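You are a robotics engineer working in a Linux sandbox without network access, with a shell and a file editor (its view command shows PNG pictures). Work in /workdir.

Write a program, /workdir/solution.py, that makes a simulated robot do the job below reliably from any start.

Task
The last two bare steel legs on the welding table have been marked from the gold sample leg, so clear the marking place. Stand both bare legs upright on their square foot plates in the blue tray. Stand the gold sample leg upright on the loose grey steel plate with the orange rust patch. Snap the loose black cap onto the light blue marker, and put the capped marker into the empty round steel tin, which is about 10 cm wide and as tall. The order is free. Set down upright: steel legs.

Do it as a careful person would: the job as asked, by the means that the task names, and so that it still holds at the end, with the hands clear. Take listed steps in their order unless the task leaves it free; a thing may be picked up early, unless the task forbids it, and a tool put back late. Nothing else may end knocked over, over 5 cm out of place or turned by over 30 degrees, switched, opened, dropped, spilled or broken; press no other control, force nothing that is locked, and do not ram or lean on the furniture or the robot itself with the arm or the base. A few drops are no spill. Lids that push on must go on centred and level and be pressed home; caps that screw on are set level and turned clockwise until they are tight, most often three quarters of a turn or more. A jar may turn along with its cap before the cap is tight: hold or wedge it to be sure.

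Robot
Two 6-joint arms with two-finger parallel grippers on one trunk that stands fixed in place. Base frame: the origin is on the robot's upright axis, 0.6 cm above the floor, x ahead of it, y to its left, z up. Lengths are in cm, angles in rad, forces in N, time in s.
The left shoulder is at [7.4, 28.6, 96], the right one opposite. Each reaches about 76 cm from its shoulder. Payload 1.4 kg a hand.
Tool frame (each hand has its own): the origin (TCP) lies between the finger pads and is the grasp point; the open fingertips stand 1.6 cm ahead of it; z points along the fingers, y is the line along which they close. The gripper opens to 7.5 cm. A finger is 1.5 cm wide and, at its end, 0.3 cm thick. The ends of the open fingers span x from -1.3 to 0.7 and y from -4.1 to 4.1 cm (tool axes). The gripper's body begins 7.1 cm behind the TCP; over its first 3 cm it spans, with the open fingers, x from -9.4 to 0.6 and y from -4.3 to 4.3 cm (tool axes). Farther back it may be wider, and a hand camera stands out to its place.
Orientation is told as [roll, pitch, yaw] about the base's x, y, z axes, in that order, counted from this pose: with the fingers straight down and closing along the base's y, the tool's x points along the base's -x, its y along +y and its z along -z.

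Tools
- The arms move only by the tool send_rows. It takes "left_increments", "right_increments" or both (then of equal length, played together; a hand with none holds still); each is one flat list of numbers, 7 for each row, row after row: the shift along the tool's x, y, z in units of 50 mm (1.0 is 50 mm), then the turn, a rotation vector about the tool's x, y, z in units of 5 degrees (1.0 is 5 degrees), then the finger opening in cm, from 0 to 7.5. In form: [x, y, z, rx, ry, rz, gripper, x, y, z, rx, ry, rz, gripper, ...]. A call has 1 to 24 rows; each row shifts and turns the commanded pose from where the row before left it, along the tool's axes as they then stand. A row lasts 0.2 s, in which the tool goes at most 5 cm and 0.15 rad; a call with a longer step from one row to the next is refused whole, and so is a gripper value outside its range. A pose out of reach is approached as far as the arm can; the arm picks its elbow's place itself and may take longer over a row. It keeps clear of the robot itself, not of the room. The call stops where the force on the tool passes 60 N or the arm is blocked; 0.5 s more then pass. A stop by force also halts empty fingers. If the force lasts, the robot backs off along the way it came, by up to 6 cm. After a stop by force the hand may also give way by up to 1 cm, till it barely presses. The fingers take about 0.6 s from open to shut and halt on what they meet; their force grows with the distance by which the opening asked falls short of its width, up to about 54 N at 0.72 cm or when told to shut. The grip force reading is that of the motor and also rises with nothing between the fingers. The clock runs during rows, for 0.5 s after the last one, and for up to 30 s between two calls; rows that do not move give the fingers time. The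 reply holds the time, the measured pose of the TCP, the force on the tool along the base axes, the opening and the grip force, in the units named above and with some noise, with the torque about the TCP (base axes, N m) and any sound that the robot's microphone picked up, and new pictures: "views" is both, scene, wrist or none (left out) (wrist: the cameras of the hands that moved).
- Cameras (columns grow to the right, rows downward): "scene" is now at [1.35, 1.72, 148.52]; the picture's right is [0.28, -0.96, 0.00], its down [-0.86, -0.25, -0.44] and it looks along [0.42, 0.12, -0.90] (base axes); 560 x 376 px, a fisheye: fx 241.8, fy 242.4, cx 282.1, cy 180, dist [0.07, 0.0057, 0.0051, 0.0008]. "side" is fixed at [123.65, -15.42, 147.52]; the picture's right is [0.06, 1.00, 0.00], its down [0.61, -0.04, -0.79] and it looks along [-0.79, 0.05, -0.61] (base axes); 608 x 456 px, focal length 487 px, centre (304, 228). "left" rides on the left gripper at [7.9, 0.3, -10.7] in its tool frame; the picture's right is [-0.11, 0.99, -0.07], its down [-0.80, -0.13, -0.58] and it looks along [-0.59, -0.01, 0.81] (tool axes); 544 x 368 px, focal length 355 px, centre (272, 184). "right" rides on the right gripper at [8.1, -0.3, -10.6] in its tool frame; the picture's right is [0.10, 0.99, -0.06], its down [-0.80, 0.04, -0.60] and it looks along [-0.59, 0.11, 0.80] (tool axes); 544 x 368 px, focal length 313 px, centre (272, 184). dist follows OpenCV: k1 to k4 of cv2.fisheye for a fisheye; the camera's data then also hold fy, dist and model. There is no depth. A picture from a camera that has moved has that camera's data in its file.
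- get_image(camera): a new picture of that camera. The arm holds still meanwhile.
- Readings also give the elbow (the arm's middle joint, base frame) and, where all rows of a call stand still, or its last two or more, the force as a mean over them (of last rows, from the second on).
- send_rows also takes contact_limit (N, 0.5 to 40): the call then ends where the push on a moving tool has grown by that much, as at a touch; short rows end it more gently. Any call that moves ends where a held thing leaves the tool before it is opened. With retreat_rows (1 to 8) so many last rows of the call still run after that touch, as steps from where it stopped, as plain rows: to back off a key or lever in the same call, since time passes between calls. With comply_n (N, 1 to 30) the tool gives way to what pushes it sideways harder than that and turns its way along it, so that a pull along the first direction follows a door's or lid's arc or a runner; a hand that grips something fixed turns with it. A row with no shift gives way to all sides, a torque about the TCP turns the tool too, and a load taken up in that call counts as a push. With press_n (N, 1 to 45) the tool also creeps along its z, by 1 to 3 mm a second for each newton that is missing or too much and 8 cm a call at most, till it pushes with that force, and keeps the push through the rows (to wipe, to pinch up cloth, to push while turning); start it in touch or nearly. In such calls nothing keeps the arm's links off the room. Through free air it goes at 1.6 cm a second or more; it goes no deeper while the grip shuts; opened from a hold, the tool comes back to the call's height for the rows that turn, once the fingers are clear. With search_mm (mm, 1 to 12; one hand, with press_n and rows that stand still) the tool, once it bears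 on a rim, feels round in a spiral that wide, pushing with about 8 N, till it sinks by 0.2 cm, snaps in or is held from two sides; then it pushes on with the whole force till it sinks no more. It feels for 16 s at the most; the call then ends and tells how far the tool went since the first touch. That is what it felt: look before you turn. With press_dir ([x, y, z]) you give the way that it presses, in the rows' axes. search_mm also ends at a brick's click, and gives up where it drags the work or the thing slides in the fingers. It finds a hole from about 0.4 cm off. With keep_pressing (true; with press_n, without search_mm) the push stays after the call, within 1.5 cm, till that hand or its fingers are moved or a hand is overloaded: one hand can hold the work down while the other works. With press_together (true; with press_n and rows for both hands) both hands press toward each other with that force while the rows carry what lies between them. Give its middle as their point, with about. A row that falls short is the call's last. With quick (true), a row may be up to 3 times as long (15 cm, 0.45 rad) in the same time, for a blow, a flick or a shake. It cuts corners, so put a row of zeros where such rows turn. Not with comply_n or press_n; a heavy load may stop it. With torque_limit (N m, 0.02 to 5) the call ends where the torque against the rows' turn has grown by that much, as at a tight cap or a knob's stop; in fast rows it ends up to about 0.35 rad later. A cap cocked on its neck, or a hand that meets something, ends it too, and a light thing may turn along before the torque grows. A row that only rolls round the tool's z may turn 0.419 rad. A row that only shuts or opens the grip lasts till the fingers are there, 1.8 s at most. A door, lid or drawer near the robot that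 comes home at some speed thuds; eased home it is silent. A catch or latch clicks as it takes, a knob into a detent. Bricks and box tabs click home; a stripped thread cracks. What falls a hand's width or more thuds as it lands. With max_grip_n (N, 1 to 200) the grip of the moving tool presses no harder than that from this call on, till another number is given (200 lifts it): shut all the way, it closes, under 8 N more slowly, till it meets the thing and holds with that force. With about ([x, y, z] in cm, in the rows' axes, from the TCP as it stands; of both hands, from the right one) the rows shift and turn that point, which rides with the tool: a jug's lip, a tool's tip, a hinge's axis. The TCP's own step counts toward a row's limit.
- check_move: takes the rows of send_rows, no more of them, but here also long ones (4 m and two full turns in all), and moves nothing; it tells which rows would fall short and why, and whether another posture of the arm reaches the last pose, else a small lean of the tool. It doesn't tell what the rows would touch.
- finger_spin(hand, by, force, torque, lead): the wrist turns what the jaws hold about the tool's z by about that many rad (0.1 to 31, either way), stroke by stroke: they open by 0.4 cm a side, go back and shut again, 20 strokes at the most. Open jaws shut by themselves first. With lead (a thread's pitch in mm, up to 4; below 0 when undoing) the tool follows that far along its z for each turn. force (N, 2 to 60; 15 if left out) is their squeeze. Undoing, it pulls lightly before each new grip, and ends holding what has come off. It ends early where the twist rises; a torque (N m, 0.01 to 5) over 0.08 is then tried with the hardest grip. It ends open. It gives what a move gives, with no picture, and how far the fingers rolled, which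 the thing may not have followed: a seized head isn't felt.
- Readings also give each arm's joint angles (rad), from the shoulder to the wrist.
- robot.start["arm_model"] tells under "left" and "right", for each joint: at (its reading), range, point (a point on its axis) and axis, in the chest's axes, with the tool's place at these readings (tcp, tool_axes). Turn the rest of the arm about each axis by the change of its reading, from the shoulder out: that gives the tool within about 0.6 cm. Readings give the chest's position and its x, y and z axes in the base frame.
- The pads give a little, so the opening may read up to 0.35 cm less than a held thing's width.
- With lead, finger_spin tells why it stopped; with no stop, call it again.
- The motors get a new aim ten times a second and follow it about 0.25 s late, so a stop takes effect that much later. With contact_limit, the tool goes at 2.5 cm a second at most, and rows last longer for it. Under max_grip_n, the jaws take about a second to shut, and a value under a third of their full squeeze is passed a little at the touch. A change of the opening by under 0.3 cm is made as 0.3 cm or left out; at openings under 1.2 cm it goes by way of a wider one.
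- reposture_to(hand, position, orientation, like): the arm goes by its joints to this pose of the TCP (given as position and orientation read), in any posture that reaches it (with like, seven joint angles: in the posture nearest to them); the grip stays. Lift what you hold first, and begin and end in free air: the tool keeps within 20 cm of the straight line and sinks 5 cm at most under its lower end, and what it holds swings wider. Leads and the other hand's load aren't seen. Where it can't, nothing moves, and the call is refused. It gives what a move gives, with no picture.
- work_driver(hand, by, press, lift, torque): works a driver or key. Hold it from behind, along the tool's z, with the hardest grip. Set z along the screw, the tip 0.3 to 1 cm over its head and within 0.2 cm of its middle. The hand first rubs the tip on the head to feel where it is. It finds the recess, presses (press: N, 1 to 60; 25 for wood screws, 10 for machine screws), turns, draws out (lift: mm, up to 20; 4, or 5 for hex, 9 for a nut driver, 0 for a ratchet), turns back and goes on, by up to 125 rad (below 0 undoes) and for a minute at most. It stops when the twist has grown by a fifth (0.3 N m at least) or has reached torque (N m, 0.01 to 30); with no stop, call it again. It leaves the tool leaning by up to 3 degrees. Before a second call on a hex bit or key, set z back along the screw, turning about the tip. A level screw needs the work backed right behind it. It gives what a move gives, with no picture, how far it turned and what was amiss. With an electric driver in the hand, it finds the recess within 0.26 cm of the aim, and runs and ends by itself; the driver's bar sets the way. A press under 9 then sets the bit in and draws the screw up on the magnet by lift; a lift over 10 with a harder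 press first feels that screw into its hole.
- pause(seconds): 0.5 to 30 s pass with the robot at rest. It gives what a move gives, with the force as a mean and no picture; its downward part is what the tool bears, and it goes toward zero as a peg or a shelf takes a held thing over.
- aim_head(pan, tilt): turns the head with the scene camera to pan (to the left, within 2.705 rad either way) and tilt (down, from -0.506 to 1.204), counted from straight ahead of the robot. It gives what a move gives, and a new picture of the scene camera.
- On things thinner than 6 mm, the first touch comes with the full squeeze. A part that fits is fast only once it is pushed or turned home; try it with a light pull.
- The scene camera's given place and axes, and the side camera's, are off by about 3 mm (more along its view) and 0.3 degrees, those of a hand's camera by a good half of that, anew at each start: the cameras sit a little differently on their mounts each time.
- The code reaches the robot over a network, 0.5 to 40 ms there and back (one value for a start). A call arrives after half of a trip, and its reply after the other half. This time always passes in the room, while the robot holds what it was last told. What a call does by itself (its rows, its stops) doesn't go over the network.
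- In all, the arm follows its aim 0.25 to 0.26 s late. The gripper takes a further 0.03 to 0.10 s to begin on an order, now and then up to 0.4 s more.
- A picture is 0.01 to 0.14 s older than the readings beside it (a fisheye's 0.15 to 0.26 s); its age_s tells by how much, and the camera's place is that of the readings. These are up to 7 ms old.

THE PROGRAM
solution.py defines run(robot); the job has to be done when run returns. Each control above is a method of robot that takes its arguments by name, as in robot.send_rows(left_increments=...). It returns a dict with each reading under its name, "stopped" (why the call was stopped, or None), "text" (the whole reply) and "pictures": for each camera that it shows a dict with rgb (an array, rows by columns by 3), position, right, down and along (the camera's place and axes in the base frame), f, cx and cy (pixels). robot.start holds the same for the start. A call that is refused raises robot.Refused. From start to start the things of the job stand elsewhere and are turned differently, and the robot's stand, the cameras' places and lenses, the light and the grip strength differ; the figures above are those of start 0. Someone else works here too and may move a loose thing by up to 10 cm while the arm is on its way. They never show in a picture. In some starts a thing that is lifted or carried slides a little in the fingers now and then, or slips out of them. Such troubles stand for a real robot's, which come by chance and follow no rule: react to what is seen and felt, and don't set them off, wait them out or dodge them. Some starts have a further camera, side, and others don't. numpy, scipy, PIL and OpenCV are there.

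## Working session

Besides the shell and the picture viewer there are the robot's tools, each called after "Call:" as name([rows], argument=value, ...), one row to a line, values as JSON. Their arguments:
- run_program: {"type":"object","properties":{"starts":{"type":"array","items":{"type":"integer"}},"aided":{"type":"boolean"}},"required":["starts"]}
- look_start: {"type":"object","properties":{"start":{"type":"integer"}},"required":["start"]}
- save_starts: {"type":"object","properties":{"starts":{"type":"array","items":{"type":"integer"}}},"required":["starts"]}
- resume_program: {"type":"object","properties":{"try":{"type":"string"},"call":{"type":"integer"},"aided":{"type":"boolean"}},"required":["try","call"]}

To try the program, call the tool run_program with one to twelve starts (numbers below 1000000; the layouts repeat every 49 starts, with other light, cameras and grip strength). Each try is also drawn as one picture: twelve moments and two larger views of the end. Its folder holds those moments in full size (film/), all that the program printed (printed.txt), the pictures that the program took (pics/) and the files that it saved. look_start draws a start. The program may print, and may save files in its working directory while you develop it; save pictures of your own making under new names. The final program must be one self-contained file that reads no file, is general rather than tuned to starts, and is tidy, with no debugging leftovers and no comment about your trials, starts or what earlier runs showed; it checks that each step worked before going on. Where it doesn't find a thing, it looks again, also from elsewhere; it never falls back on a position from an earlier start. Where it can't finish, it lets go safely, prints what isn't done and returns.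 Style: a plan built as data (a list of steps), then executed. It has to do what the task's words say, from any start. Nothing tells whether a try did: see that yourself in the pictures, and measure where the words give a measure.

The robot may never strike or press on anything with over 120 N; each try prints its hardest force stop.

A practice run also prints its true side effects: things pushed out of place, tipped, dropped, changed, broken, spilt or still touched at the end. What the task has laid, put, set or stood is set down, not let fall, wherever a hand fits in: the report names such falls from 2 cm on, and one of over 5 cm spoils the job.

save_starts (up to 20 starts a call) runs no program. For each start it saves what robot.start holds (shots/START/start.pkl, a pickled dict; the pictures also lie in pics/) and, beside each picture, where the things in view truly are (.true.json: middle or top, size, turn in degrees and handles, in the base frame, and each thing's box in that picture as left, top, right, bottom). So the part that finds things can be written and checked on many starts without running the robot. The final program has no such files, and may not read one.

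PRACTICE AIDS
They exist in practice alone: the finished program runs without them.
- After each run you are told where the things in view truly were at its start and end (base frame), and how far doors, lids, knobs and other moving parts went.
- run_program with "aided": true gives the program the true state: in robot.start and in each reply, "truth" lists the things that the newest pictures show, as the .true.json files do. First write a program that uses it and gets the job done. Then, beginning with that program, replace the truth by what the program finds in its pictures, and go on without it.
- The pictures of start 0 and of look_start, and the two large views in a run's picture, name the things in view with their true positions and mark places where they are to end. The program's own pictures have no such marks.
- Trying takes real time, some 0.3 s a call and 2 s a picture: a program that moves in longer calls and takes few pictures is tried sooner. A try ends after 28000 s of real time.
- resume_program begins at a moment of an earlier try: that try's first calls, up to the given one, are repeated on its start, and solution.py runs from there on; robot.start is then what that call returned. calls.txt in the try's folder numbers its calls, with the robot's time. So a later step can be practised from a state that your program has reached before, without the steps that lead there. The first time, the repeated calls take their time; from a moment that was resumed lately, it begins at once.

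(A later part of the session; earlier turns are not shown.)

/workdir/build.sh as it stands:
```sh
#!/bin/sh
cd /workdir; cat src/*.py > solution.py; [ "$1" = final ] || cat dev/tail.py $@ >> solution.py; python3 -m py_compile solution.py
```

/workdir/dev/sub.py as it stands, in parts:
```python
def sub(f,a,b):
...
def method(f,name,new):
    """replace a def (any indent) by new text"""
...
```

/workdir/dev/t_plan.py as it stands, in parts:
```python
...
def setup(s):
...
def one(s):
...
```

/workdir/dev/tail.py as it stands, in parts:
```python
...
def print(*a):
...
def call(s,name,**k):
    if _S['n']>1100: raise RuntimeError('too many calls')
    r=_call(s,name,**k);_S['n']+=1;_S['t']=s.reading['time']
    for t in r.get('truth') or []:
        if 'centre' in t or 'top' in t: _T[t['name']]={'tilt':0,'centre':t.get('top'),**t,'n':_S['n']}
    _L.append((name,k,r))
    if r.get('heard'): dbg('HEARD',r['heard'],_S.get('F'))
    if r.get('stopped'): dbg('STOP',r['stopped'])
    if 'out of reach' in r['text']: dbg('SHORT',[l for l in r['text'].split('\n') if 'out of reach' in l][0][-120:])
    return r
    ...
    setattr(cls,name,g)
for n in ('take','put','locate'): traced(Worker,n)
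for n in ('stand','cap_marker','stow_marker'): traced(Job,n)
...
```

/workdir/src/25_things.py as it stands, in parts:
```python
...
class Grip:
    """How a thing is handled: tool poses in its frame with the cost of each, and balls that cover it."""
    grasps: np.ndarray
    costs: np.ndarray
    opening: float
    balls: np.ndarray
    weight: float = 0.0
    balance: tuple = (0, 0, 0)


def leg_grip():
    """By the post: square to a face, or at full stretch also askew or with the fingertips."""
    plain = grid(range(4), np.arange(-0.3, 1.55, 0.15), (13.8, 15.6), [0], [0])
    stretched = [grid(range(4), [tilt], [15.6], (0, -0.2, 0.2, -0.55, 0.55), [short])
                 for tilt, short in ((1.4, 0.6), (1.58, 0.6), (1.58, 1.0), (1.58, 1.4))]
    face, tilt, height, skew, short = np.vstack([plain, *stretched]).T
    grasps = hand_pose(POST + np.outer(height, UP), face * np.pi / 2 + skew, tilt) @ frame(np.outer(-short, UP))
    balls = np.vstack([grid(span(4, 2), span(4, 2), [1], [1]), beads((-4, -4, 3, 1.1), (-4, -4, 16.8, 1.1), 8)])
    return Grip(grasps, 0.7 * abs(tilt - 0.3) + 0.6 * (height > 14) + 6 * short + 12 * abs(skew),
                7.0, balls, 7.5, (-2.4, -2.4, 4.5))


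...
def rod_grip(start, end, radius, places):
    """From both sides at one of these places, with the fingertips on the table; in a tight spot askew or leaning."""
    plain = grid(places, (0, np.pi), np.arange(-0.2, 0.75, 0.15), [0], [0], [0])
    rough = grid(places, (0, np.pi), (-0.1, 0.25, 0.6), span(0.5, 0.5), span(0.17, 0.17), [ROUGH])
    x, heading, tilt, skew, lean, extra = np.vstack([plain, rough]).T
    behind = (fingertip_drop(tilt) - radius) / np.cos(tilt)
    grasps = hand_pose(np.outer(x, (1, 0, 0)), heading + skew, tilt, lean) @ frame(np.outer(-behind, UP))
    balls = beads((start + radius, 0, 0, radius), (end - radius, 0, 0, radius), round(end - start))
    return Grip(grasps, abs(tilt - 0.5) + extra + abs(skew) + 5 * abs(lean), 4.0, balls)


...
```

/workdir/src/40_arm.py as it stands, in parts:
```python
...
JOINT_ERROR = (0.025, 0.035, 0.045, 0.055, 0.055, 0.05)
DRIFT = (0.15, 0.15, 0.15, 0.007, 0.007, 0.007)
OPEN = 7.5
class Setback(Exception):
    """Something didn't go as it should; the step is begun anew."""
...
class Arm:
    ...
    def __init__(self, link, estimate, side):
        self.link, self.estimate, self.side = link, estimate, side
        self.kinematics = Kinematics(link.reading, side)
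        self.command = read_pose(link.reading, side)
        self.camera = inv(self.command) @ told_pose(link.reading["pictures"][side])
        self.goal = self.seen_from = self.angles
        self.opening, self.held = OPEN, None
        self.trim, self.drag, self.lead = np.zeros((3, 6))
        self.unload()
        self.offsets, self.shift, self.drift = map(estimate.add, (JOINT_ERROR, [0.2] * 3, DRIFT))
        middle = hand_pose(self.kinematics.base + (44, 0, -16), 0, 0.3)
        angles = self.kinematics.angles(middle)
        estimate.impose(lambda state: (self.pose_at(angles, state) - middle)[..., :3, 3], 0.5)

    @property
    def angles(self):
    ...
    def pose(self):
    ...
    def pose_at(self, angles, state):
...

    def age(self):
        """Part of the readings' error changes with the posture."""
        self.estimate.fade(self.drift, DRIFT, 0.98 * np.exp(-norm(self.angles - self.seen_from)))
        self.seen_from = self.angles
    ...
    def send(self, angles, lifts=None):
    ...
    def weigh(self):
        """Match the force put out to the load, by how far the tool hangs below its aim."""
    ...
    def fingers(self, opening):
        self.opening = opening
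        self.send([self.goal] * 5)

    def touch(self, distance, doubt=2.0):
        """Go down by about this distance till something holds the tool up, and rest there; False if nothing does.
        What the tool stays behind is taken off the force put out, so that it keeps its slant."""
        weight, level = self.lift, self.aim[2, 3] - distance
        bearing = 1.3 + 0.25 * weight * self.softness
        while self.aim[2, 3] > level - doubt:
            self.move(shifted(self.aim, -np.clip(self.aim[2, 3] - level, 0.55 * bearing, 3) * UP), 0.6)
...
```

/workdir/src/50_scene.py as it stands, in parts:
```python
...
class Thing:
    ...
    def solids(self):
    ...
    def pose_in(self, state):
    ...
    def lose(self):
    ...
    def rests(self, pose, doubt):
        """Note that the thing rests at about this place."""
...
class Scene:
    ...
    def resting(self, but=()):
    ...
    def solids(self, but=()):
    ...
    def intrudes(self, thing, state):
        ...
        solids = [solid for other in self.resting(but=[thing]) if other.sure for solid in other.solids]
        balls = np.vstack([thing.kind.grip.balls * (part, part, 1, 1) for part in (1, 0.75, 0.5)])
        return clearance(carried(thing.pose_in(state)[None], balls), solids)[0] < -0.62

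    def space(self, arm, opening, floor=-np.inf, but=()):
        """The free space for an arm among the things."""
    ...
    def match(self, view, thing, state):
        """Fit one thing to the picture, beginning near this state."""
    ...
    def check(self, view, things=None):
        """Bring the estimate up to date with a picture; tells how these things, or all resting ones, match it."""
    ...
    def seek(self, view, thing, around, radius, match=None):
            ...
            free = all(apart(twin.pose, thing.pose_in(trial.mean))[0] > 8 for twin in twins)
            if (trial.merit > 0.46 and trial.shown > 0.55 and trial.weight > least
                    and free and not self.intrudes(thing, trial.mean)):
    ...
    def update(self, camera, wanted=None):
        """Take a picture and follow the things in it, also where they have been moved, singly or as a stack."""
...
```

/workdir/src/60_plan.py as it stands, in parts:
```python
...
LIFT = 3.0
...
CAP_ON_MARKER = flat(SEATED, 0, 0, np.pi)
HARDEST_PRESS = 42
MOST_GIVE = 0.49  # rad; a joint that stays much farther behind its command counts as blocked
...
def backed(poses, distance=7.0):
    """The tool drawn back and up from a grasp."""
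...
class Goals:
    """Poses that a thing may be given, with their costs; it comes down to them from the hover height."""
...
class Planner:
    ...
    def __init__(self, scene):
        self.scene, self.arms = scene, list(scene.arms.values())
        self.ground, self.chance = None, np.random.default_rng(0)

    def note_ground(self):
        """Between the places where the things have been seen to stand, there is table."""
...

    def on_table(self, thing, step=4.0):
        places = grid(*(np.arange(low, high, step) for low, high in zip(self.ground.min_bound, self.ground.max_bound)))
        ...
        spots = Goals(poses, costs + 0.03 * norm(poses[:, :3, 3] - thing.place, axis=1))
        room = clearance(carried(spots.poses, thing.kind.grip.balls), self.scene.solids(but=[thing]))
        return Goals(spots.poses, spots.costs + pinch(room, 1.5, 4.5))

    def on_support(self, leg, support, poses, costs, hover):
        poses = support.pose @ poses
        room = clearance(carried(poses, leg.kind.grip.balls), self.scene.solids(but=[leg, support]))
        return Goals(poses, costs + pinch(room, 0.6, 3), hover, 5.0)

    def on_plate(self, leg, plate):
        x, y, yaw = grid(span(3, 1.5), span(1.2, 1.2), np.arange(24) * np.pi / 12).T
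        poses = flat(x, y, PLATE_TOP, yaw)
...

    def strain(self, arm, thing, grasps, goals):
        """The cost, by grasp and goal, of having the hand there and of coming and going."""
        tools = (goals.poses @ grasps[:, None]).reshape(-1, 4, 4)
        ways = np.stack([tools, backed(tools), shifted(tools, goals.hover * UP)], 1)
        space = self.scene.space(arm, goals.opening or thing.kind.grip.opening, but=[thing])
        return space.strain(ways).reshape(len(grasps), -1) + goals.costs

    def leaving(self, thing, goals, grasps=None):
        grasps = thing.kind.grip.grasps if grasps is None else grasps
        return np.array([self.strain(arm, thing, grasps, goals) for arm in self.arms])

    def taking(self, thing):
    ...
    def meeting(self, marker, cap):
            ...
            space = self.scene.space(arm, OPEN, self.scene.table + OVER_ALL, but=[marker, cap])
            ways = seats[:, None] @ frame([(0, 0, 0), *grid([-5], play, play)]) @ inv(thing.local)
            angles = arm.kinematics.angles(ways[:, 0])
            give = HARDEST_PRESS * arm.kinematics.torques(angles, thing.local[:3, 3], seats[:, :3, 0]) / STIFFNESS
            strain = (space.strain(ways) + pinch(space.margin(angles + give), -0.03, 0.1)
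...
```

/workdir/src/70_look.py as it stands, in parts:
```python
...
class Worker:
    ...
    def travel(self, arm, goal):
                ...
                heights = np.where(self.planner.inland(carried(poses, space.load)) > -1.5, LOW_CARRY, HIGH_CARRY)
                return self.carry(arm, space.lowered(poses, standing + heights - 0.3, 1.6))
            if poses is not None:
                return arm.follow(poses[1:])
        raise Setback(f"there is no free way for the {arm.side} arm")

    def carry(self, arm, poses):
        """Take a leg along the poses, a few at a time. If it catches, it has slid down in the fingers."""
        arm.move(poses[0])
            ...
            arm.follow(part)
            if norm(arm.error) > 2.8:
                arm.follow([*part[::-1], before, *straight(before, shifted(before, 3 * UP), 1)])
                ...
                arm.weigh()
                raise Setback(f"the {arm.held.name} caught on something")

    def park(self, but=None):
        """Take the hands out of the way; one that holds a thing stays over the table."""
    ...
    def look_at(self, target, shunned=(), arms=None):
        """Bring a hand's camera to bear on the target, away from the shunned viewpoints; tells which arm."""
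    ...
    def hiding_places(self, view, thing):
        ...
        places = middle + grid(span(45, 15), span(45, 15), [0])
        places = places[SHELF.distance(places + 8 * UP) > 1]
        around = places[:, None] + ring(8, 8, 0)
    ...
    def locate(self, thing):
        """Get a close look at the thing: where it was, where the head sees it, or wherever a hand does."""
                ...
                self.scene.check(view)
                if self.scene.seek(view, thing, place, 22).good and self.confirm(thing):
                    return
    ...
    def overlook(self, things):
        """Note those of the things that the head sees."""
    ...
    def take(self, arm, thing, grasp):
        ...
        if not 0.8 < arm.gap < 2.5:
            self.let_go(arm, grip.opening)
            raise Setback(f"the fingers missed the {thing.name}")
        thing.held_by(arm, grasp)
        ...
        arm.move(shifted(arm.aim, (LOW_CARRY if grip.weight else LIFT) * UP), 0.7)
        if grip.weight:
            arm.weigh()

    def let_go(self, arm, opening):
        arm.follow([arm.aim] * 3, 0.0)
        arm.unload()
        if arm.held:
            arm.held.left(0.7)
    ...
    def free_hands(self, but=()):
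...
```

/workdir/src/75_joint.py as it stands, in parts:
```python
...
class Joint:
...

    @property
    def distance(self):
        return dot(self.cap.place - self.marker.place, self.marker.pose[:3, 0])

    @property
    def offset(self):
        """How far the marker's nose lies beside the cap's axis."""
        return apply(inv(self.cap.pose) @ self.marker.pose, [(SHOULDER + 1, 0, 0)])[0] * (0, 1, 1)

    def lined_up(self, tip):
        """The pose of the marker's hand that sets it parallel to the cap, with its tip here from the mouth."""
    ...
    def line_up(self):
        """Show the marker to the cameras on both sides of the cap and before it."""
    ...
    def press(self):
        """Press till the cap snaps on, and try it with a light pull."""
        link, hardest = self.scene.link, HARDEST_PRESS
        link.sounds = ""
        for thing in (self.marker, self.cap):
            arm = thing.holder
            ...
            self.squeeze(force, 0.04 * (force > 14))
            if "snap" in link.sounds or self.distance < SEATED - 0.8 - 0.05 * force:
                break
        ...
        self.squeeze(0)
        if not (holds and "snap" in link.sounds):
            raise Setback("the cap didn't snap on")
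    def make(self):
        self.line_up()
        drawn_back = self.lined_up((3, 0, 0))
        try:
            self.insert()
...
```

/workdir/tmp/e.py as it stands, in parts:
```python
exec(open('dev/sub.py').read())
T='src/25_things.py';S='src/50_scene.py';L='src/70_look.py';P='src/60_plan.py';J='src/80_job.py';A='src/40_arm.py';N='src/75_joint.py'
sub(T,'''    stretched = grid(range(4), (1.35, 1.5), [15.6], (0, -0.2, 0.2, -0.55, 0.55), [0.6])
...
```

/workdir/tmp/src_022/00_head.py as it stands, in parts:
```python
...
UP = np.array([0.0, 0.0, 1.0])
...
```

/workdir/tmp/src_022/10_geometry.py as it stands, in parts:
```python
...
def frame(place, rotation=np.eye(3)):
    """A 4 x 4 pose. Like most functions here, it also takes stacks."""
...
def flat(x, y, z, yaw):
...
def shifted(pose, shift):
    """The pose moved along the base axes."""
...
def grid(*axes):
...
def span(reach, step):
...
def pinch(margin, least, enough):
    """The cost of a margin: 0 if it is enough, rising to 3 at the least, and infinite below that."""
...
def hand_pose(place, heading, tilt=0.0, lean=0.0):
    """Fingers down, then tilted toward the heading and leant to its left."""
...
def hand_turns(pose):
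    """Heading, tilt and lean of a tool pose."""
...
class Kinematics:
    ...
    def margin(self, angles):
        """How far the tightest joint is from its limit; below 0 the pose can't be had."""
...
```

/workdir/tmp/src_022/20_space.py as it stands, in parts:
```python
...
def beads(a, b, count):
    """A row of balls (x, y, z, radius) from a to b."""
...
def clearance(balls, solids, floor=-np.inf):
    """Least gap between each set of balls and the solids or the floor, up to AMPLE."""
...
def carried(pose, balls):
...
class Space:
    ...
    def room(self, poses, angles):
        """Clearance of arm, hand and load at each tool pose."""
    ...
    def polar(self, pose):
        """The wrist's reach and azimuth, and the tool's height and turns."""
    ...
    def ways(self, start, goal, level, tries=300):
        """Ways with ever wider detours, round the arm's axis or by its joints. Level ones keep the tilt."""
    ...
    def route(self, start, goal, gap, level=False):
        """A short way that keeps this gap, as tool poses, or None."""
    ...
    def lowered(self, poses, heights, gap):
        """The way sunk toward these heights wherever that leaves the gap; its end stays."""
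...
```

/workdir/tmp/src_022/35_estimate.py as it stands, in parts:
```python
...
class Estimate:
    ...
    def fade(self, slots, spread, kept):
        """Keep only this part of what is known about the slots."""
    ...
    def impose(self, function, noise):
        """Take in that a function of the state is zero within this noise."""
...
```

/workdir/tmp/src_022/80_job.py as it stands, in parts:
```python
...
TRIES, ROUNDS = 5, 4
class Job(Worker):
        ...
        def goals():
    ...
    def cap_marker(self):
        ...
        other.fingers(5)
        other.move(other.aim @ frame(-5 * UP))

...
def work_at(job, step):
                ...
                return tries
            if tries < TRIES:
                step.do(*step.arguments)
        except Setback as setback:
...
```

View /workdir/tmp/m.jpg

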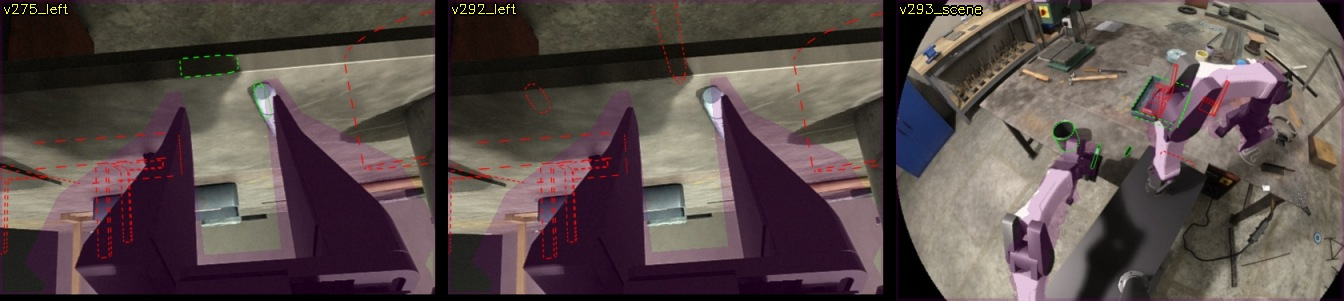

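```bash
cd /workdir; python3 - <<'E'
import glob,re
for r in sorted(glob.glob('runs/02[25]_*')):
    O=open(r+'/out.txt').read().split('\n');o=[]
    for s in ('left','right'):
        ls=[l for l in O if 'check '+s in l]
        if not ls: continue
        M=[(int(a)/100,float(b),float(e)) for a,b,e in re.findall(r'(\d+)% (\d\.\d+)!?!? e([\d.]+)',ls[0])]
        o.append('%s good %d w%.2f bad %d(%d false) shown %.1f'%(s[0],sum(b>.42 for a,b,e in M),sum(a*(b-.3) for a,b,e in M if b>.42),sum(b<=.42 for a,b,e in M),sum(e>3 for a,b,e in M),sum(a for a,b,e in M)))
    print(r[-12:],' | '.join(o))
E
```

```text
022_start196 l good 5 w1.05 bad 0(0 false) shown 3.7 | r good 6 w0.80 bad 0(0 false) shown 3.1
022_start197 l good 4 w0.43 bad 1(1 false) shown 3.0 | r good 2 w0.44 bad 1(1 false) shown 2.1
022_start202 l good 4 w0.81 bad 1(1 false) shown 3.6 | r good 6 w1.00 bad 1(1 false) shown 4.5
022_start208 l good 4 w0.94 bad 2(0 false) shown 4.3 | r good 4 w0.84 bad 1(0 false) shown 3.3
022_start209 l good 4 w0.73 bad 1(1 false) shown 3.2 | r good 2 w0.32 bad 2(0 false) shown 2.7
022_start215 l good 3 w0.66 bad 0(0 false) shown 2.5 | r good 2 w0.37 bad 0(0 false) shown 1.5
022_start216 l good 5 w0.92 bad 0(0 false) shown 3.5 | r good 6 w0.86 bad 0(0 false) shown 3.1
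022_start221 l good 4 w0.58 bad 1(1 false) shown 2.9 | r good 5 w0.99 bad 1(1 false) shown 4.3
022_start223 l good 3 w0.68 bad 2(2 false) shown 4.3 | r good 1 w0.24 bad 3(2 false) shown 1.8
022_start224 l good 5 w1.12 bad 1(1 false) shown 4.8 | r good 5 w0.80 bad 1(1 false) shown 3.9
022_start229 l good 5 w1.13 bad 0(0 false) shown 4.0 | r good 5 w1.01 bad 0(0 false) shown 3.9
022_start241 l good 5 w0.80 bad 1(1 false) shown 3.8 | r good 4 w0.65 bad 1(1 false) shown 3.0
025_start256 l good 2 w0.48 bad 2(0 false) shown 2.4 | r good 3 w0.51 bad 0(0 false) shown 2.1
025_start260 l good 4 w0.70 bad 1(0 false) shown 2.8 | r good 3 w0.76 bad 0(0 false) shown 2.7
025_start261 l good 3 w0.75 bad 1(0 false) shown 3.5 | r good 5 w1.11 bad 0(0 false) shown 4.1
025_start262 l good 4 w1.16 bad 1(1 false) shown 4.5 | r good 4 w0.83 bad 1(1 false) shown 3.7
025_start263 l good 5 w0.92 bad 1(1 false) shown 3.6 | r good 5 w0.64 bad 1(1 false) shown 3.1
025_start265 l good 4 w0.72 bad 1(0 false) shown 3.6 | r good 3 w0.60 bad 1(0 false) shown 2.4
025_start266 l good 4 w0.97 bad 1(1 false) shown 4.2 | r good 2 w0.31 bad 1(1 false) shown 2.2
025_start267 l good 3 w0.72 bad 1(0 false) shown 2.8 | r good 3 w0.66 bad 1(0 false) shown 2.9
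025_start272 l good 1 w0.05 bad 3(1 false) shown 2.6 | r good 0 w0.00 bad 1(1 false) shown 0.4
025_start273 l good 5 w0.90 bad 0(0 false) shown 3.3 | r good 6 w0.93 bad 0(0 false) shown 3.5
025_start286 l good 4 w0.60 bad 2(1 false) shown 3.5 | r good 3 w0.55 bad 2(1 false) shown 3.1
025_start288 l good 4 w0.78 bad 0(0 false) shown 3.2 | r good 4 w0.53 bad 0(0 false) shown 2.0
```

```bash
cd /workdir; export OPENBLAS_NUM_THREADS=1; cat > tmp/t.py <<'E'
exec(open('/workdir/dev/t_plan.py').read().split("if __name__")[0])
sc,pl=setup(27);tray,tin,gold,plate,fresh,marked,marker,cap=sc.things.values()
fresh.rests(flat(28.6,-70.9,0,np.radians(-82)),.1);marked.rests(flat(30.5,-83.4,0,.14),.1);marker.lose();cap.lose()
G=pl.on_plate(gold,plate);print(len(G.poses));Lv=pl.leaving(gold,G);T=pl.taking(gold);tot=(Lv+T[...,None])[1]
arm=pl.arms[1];K=arm.kinematics
for g in np.argsort(tot.min(1))[:6]:
    i=tot[g].argmin();gr=gold.kind.grip.grasps[g];goal=shifted(G.poses[i]@gr,3*UP);st=shifted(gold.pose@gr,4.5*UP)
    sp=sc.space(arm,1.6,sc.table,but=[gold]);sp.load=carried(inv(gr),gold.kind.grip.balls)
    print('%.1f'%tot[g,i],np.array(hand_turns(goal)),goal[:3,3],K.angles(goal),'polar',sp.polar(goal)[:2],'room',sp.room(goal[None],K.angles(goal[None])),[sp.route(st,goal,gp,True) is not None for gp in (1.8,1)])
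    P=next(sp.ways(st,goal,True));A=K.angles(P);print('   m',sp.margin(A).min().round(2),'d',abs(np.diff(A,axis=0)).max().round(2),sp.room(P,A)[-8:])
print(np.sort(Lv[1].min(1))[:8])
E
python3 tmp/t.py
```

```text
235
4.1 [-1.45  0.75  0.  ] [  0.23 -51.24  90.3 ] [-2.04 -0.67  2.45  0.7   0.39 -0.46] polar [14.83 -2.04] room [-1.17] [False, False]
   m 0.25 d 0.25 [ 3.83  3.49  3.23  3.19  3.14  2.59  0.7  -1.17]
4.7 [-1.45  0.75  0.  ] [  0.23 -51.24  92.1 ] [-2.04 -0.69  2.39  0.78  0.39 -0.46] polar [14.83 -2.04] room [-1.17] [False, False]
   m 0.12 d 0.31 [ 3.83  3.49  3.23  3.19  3.14  2.59  0.7  -1.17]
5.6 [-1.45  0.9   0.  ] [  0.23 -51.24  92.1 ] [-2.14 -0.81  2.5   0.68  0.52 -0.47] polar [13.08 -2.14] room [-1.17] [False, False]
   m 0.31 d 0.15 [ 3.83  3.47  3.24  3.19  3.14  2.52  0.66 -1.17]
12.8 [-0.4  0.9  0. ] [  8.81 -51.66  90.3 ] [-1.93 -0.25  2.24  1.11  0.9  -1.51] polar [18.87 -1.93] room [-1.5] [False, False]
   m 0.55 d 0.15 [ 3.45  3.25  3.21  3.17  2.72  1.01 -0.67 -1.5 ]
20.6 [-0.4   1.05  0.  ] [ 10.44 -52.67  90.3 ] [-1.93 -0.21  2.28  1.01  1.05 -1.5 ] polar [19.16 -1.93] room [-1.32] [False, False]
   m 0.49 d 0.13 [ 2.07  3.14  3.21  3.17  3.13  2.12  0.38 -1.32]
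21.0 [-0.4   1.05  0.  ] [ 10.44 -52.67  92.1 ] [-1.93 -0.25  2.23  1.1   1.05 -1.5 ] polar [19.16 -1.93] room [-1.32] [False, False]
   m 0.49 d 0.13 [ 2.07  3.14  3.21  3.17  3.13  2.12  0.38 -1.32]
[1.17 1.17 1.17 1.18 1.18 1.18 1.18 1.2 ]
```

```bash
cd /workdir && export OPENBLAS_NUM_THREADS=1 && cp -r src tmp/src_025 && python3 - <<'E'
exec(open('dev/sub.py').read())
# --- arms: calibration that can be begun anew; grip width
sub('src/40_arm.py','''        self.offsets, self.shift, self.drift = map(estimate.add, (JOINT_ERROR, [0.2] * 3, DRIFT))
        middle = hand_pose(self.kinematics.base + (44, 0, -16), 0, 0.3)
        angles = self.kinematics.angles(middle)
        estimate.impose(lambda state: (self.pose_at(angles, state) - middle)[..., :3, 3], 0.5)
''','''        self.offsets, self.shift, self.drift = map(estimate.add, (JOINT_ERROR, SHIFT, DRIFT))
        self.forget()
''')
sub('src/40_arm.py','DRIFT = (0.15,','SHIFT, DRIFT = (0.2, 0.2, 0.2), (0.15,')
sub('src/40_arm.py','''    def age(self):''','''    def forget(self):
        """Know no more of the readings' error than that it is small in the middle of the arm's field."""
        self.estimate.fade(np.r_[self.offsets, self.shift, self.drift], JOINT_ERROR + SHIFT + DRIFT, 0)
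        middle = hand_pose(self.kinematics.base + (44, 0, -16), 0, 0.3)
        angles = self.kinematics.angles(middle)
        self.estimate.impose(lambda state: (self.pose_at(angles, state) - middle)[..., :3, 3], 0.5)

    def age(self):''')
sub('src/40_arm.py','self.opening, self.held = OPEN, None','self.opening, self.grip_gap, self.held = OPEN, OPEN, None')
sub('src/40_arm.py','''        self.send([self.goal] * 5)
''','''        self.send([self.goal] * 5)
        self.grip_gap = self.gap

    def grip_changed(self):
        """Whether the fingers have moved on what they hold since this was last asked."""
        before, self.grip_gap = self.grip_gap, self.gap
        return abs(self.gap - before) > 0.08
''')
sub('src/70_look.py','''space.lowered(poses, standing + heights - 0.3, 1.6))''','''replace(space, floor=-np.inf).lowered(poses, standing + heights - 0.3, 2.6))''')
sub('src/70_look.py','''Take a leg along the poses, a few at a time. If it catches, it has slid down in the fingers.''','''Take a leg along the poses, a few at a time. If it catches or the grip changes, it has slid down.''')
sub('src/70_look.py','''            if norm(arm.error) > 2.8:''','''            if arm.grip_changed() or norm(arm.error) > 2.8:''')
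sub('src/70_look.py','''f"the {arm.held.name} caught on something"''','''f"the {arm.held.name} slid or caught on something"''')
sub('src/70_look.py','''        if grip.weight:
            arm.weigh()
''','''        if grip.weight:
            arm.grip_gap = arm.gap
            arm.weigh()
            if arm.grip_changed() and arm.touch(0, 5):
                self.let_go(arm, grip.opening)
                raise Setback(f"the {thing.name} slid in the fingers")
''')
# --- shunned poses
sub('src/70_look.py','''        raise Setback(f"there is no free way''','''        self.planner.shunned[arm].append(goal)
        raise Setback(f"there is no free way''')
sub('src/70_look.py','''            self.let_go(arm, grip.opening)
            raise Setback(f"the fingers missed''','''            self.planner.shunned[arm].append(goal)
            self.let_go(arm, grip.opening)
            raise Setback(f"the fingers missed''')
sub('src/60_plan.py','''np.random.default_rng(0)
''','''np.random.default_rng(0)
        self.shunned = {arm: [] for arm in self.arms}
''')
method('src/60_plan.py','strain','''
    def strain(self, arm, thing, grasps, goals):
        """The cost, by grasp and goal, of having the hand there and of coming and going.
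        It is higher near the tool poses that have led to a setback."""
        tools = (goals.poses @ grasps[:, None]).reshape(-1, 4, 4)
        ways = np.stack([tools, backed(tools), shifted(tools, goals.hover * UP)], 1)
        costs = self.scene.space(arm, goals.opening or thing.kind.grip.opening, but=[thing]).strain(ways)
        for pose in self.shunned[arm]:
            costs += 3 * np.exp(-norm((ways - pose) * (1.5, 1.5, 1.5, 0.15), axis=(2, 3)).min(1) ** 2)
        return costs.reshape(len(grasps), -1) + goals.costs
''')
sub('src/60_plan.py','''        room = clearance(carried(spots.poses, thing.kind.grip.balls), self.scene.solids(but=[thing]))
        return Goals(spots.poses, spots.costs + pinch(room, 1.5, 4.5))
''','''        return Goals(spots.poses, spots.costs + pinch(self.room(thing, spots.poses, LIFT), 1.5, 4.5))
''')
method('src/60_plan.py','on_support','''
    def on_support(self, leg, support, poses, costs, hover):
        poses = support.pose @ poses
        return Goals(poses, costs + pinch(self.room(leg, poses, hover, support), 0.6, 3), hover, 5.0)
''')
sub('src/60_plan.py','''    def on_table(''','''    def room(self, thing, poses, hover, support=None):
        """The thing's clearance at each pose; on its way down, it may pass a little closer."""
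        low, high = (clearance(carried(shifted(poses, z * UP), thing.kind.grip.balls), self.scene.solids(but=[thing, support]))
                     for z in (0, hover))
        return np.minimum(low, high + 0.7)

    def on_table(''')
sub('src/60_plan.py','span(3, 1.5), span(1.2, 1.2)','span(3, 1.5), span(1.6, 0.8)')
sub('src/60_plan.py','''@ inv(thing.local)
            angles''','''@ inv(thing.local)
            ways = np.hstack([ways, ways[:, :1] @ DRAWN_OFF])
            angles''')
sub('src/60_plan.py','HARDEST_PRESS = 42','DRAWN_OFF = frame(-5 * UP)\nHARDEST_PRESS = 42')
sub('src/80_job.py','other.aim @ frame(-5 * UP)','other.aim @ DRAWN_OFF')
# --- snap
sub('src/75_joint.py','''    def lined_up(''','''    @property
    def snapped(self):
        """Whether the cap has been heard to snap on, and not to pop off since."""
        sounds = self.scene.link.sounds
        return sounds.rfind("snap") > sounds.rfind("pop")

    def lined_up(''')
sub('src/75_joint.py','''        link, hardest = self.scene.link, HARDEST_PRESS
        link.sounds = ""
''','''        hardest = HARDEST_PRESS
''')
sub('src/75_joint.py','if "snap" in link.sounds or','if self.snapped or')
sub('src/75_joint.py','holds and "snap" in link.sounds','holds and self.snapped')
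sub('src/75_joint.py','''        self.line_up()
        drawn''','''        self.line_up()
        self.scene.link.sounds = ""
        drawn''')
# --- search
sub('src/50_scene.py','trial.shown > 0.55 and','trial.shown > (0.55 if match else 0.3) and')
sub('src/70_look.py','SHELF.distance(places + 8 * UP) > 1]','SHELF.distance(places + 8 * UP) > -2]')
sub('src/70_look.py','thing, place, 22)','thing, place, 26)')
method('src/70_look.py','survey','''
    def calibrate(self, arm):
        """Learn anew how the arm's readings err, from a clear view of the things; tells whether there was one."""
        estimate = self.scene.estimate
        places = sorted((thing.place for thing in self.scene.resting()), key=lambda place: norm(place - arm.kinematics.base))
        arm.forget()
        for group in filter(None, (places, places[:4], places[:2], places[:1], places[1:2])):
            with suppress(Setback):
                view = self.scene.view(self.look_at(np.mean(group, 0), arms=[arm]).side)
                before = estimate.mean.copy(), estimate.covariance.copy()
                if sum(match.weight for match in self.scene.check(view).values() if match.good) > 0.23:
                    return True
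                estimate.mean, estimate.covariance = before
        return False

    def recalibrate(self):
        if self.planner.ground:
            self.free_hands()
            self.park()
            self.scene.update("scene")
            for arm in self.arms:
                self.calibrate(arm)

    def survey(self):
        """Find the first thing and then all others with the head, and make sure of each with a hand's camera."""
        things = list(self.scene.things.values())
        self.park()
        self.overlook(things[:1])
        self.overlook(things)
        in_doubt = [arm for arm in self.arms if not self.calibrate(arm)]
        for thing in sorted(things, key=lambda thing: not thing.known):
            if not thing.sure:
                self.locate(thing)
        for arm in in_doubt:
            self.calibrate(arm)
        self.planner.note_ground()
''')
sub('src/80_job.py','''            if tries < TRIES:
''','''            if tries == TRIES - 2:
                job.recalibrate()
            if tries < TRIES:
''')
E
./build.sh && python3 tmp/t.py && timeout 300 python3 dev/t_plan.py 27 11 41 43 20 28
```

```text
24
12.1 [-1.45  0.75  0.  ] [  0.42 -52.83  90.3 ] [-1.99 -0.59  2.43  0.63  0.36 -0.41] polar [16.17 -1.99] room [0.41] [True, True]
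   m 0.25 d 0.25 [3.84 3.79 3.43 3.19 3.15 3.1  2.32 0.41]
12.6 [-1.45  0.75  0.  ] [ -1.07 -53.01  92.1 ] [-2.06 -0.57  2.34  0.72  0.4  -0.48] polar [17.   -2.06] room [0.6] [True, True]
   m 0.12 d 0.3 [3.84 3.8  3.44 3.2  3.15 3.1  2.49 0.6 ]
13.6 [-1.45  0.9   0.  ] [  0.42 -52.83  92.1 ] [-2.07 -0.74  2.49  0.59  0.47 -0.42] polar [14.35 -2.07] room [0.41] [True, True]
   m 0.33 d 0.15 [3.84 3.79 3.39 3.2  3.15 3.1  2.29 0.41]
inf [-1.45 -0.3   0.  ] [  2.43 -44.52  90.3 ] [-1.68  0.03  1.96  1.44 -0.07 -0.22] polar [23.71 -1.68] room [0.05] [True, True]
   m -0.28 d 0.44 [3.41 3.26 3.22 3.18 3.13 2.81 1.41 0.05]
inf [-1.45 -0.    0.  ] [  2.43 -44.52  90.3 ] [-1.73 -0.27  2.13  1.29  0.   -0.28] polar [19.14 -1.73] room [0.05] [True, True]
   m -0.16 d 0.3 [2.83 3.27 3.21 3.17 3.13 2.9  1.47 0.05]
inf [-1.45 -0.3   0.  ] [  2.43 -44.52  92.1 ] [-1.68  0.01  1.91  1.51 -0.07 -0.22] polar [23.71 -1.68] room [0.05] [True, True]
   m -0.31 d 0.3 [3.41 3.26 3.22 3.18 3.13 2.81 1.41 0.05]
[10.23 10.23 10.23 10.23 10.23 10.23 10.23 10.23]
27 | r0.2 | r0.9 | ker:r11.4 l0.4 t0.7 r0.2 t0.6 [ 28.   6. 105.] F29 tin r1.1 | r12.1 24s
11 | r0.2 | r0.9 | ker:r4.0 l0.5 t0.7 r1.2 t0.4 [ 28. -12. 104.] F33 tin r0.8 | r1.1 20s
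41 | r0.4 | r1.0 | r1.6 t0.1 l0.5 t0.4 [ 28.  -6. 104.] F34 tin l1.6 | FAIL 8s
43 | r0.2 | r0.7 | r0.1 t0.6 l0.4 t0.4 [ 34.  -6. 104.] F28 tin r0.7 | r21.5 r17.3 4s
20 | r0.6 | l0.2 | l0.4 t0.4 r2.3 t0.2 [ 28.  -0. 104.] F32 tin l0.9 | r15.8 r0.4 7s
28 | l1.1 | l0.8 | l0.6 t0.4 r0.1 t0.6 [ 28.   6. 103.] F29 tin l0.9 | r10.8 r0.4 7s
```

```bash
cd /workdir && export OPENBLAS_NUM_THREADS=1 && python3 - <<'E'
exec(open('dev/sub.py').read())
sub('src/25_things.py','''tool poses in its frame with the cost of each, and balls that cover it."""''','''tool poses in its frame with the cost of each, balls that cover it,
    and its bulk, balls that fill the room it takes up."""''')
sub('src/25_things.py','''    balls: np.ndarray
    weight''','''    balls: np.ndarray
    bulk: np.ndarray
    weight''')
sub('src/25_things.py','''    balls = np.vstack([grid(span(4, 2), span(4, 2), [1], [1]), beads((-4, -4, 3, 1.1), (-4, -4, 16.8, 1.1), 8)])
''','''    post, sheet = beads((-4, -4, 3, 1.1), (-4, -4, 16.8, 1.1), 8), (-1.6, 0.3, 2.2, 4.1)
    balls = np.vstack([post, grid(span(4, 2), [-4], [1], [1]), grid([-4], sheet, [1], [1]), grid(sheet, sheet, [0.2], [0.25])])
    bulk = np.vstack([post, grid(span(4, 0.8), span(4, 0.8), [1], [1])])
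''')
sub('src/25_things.py','7.0, balls, 7.5','7.0, balls, bulk, 7.5')
sub('src/25_things.py','''    balls = beads((start + radius, 0, 0, radius), (end - radius, 0, 0, radius), round(end - start))
''','''    balls, bulk = (beads((start + radius, 0, 0, radius), (end - radius, 0, 0, radius), round((end - start) / step))
                   for step in (1, 0.3))
''')
sub('src/25_things.py','4.0, balls)','4.0, balls, bulk)')
sub('src/50_scene.py','''        balls = np.vstack([thing.kind.grip.balls * (part, part, 1, 1) for part in (1, 0.75, 0.5)])
        return clearance(carried(thing.pose_in(state)[None], balls), solids)''','''        return clearance(carried(thing.pose_in(state)[None], thing.kind.grip.bulk), solids)''')
E
./build.sh && timeout 300 python3 dev/t_plan.py 27 11 41 43 13 14
```

```text
27 | r0.2 | r1.0 | ker:r11.4 l0.4 t0.7 r0.2 t0.6 [ 28.   6. 105.] F29 tin r1.1 | r8.6 24s
11 | r0.2 | r0.6 | ker:r4.0 l0.5 t0.7 r1.2 t0.4 [ 28. -12. 104.] F33 tin r0.8 | r1.1 20s
41 | r0.4 | r1.0 | r1.6 t0.1 l0.5 t0.4 [ 28.  -6. 104.] F34 tin l1.6 | r7.1 8s
43 | r0.2 | r0.7 | r0.1 t0.6 l0.4 t0.4 [ 34.  -6. 104.] F28 tin r0.7 | r6.5 r2.3 4s
13 | l0.9 | l0.4 | cap:r6.5 l0.2 t0.4 r0.1 t0.6 [ 28.   6. 105.] F28 tin l0.9 | r3.9 r0.3 15s
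14 | l0.9 | l0.9 | l0.2 t0.4 r2.2 t0.2 [ 28.   0. 104.] F30 tin l0.9 | r1.7 3s
```

```bash
cd /workdir && python3 - <<'E'
exec(open('dev/sub.py').read())
sub('src/70_look.py','''            arm.grip_gap = arm.gap
            arm.weigh()''','''            arm.weigh()''')
sub('dev/tail.py',"_S['n']>1100","_S['n']>850")
sub('dev/tail.py',"('take','put','locate')","('take','put','locate','calibrate')")
E
./build.sh
```

```text
(no output)
```

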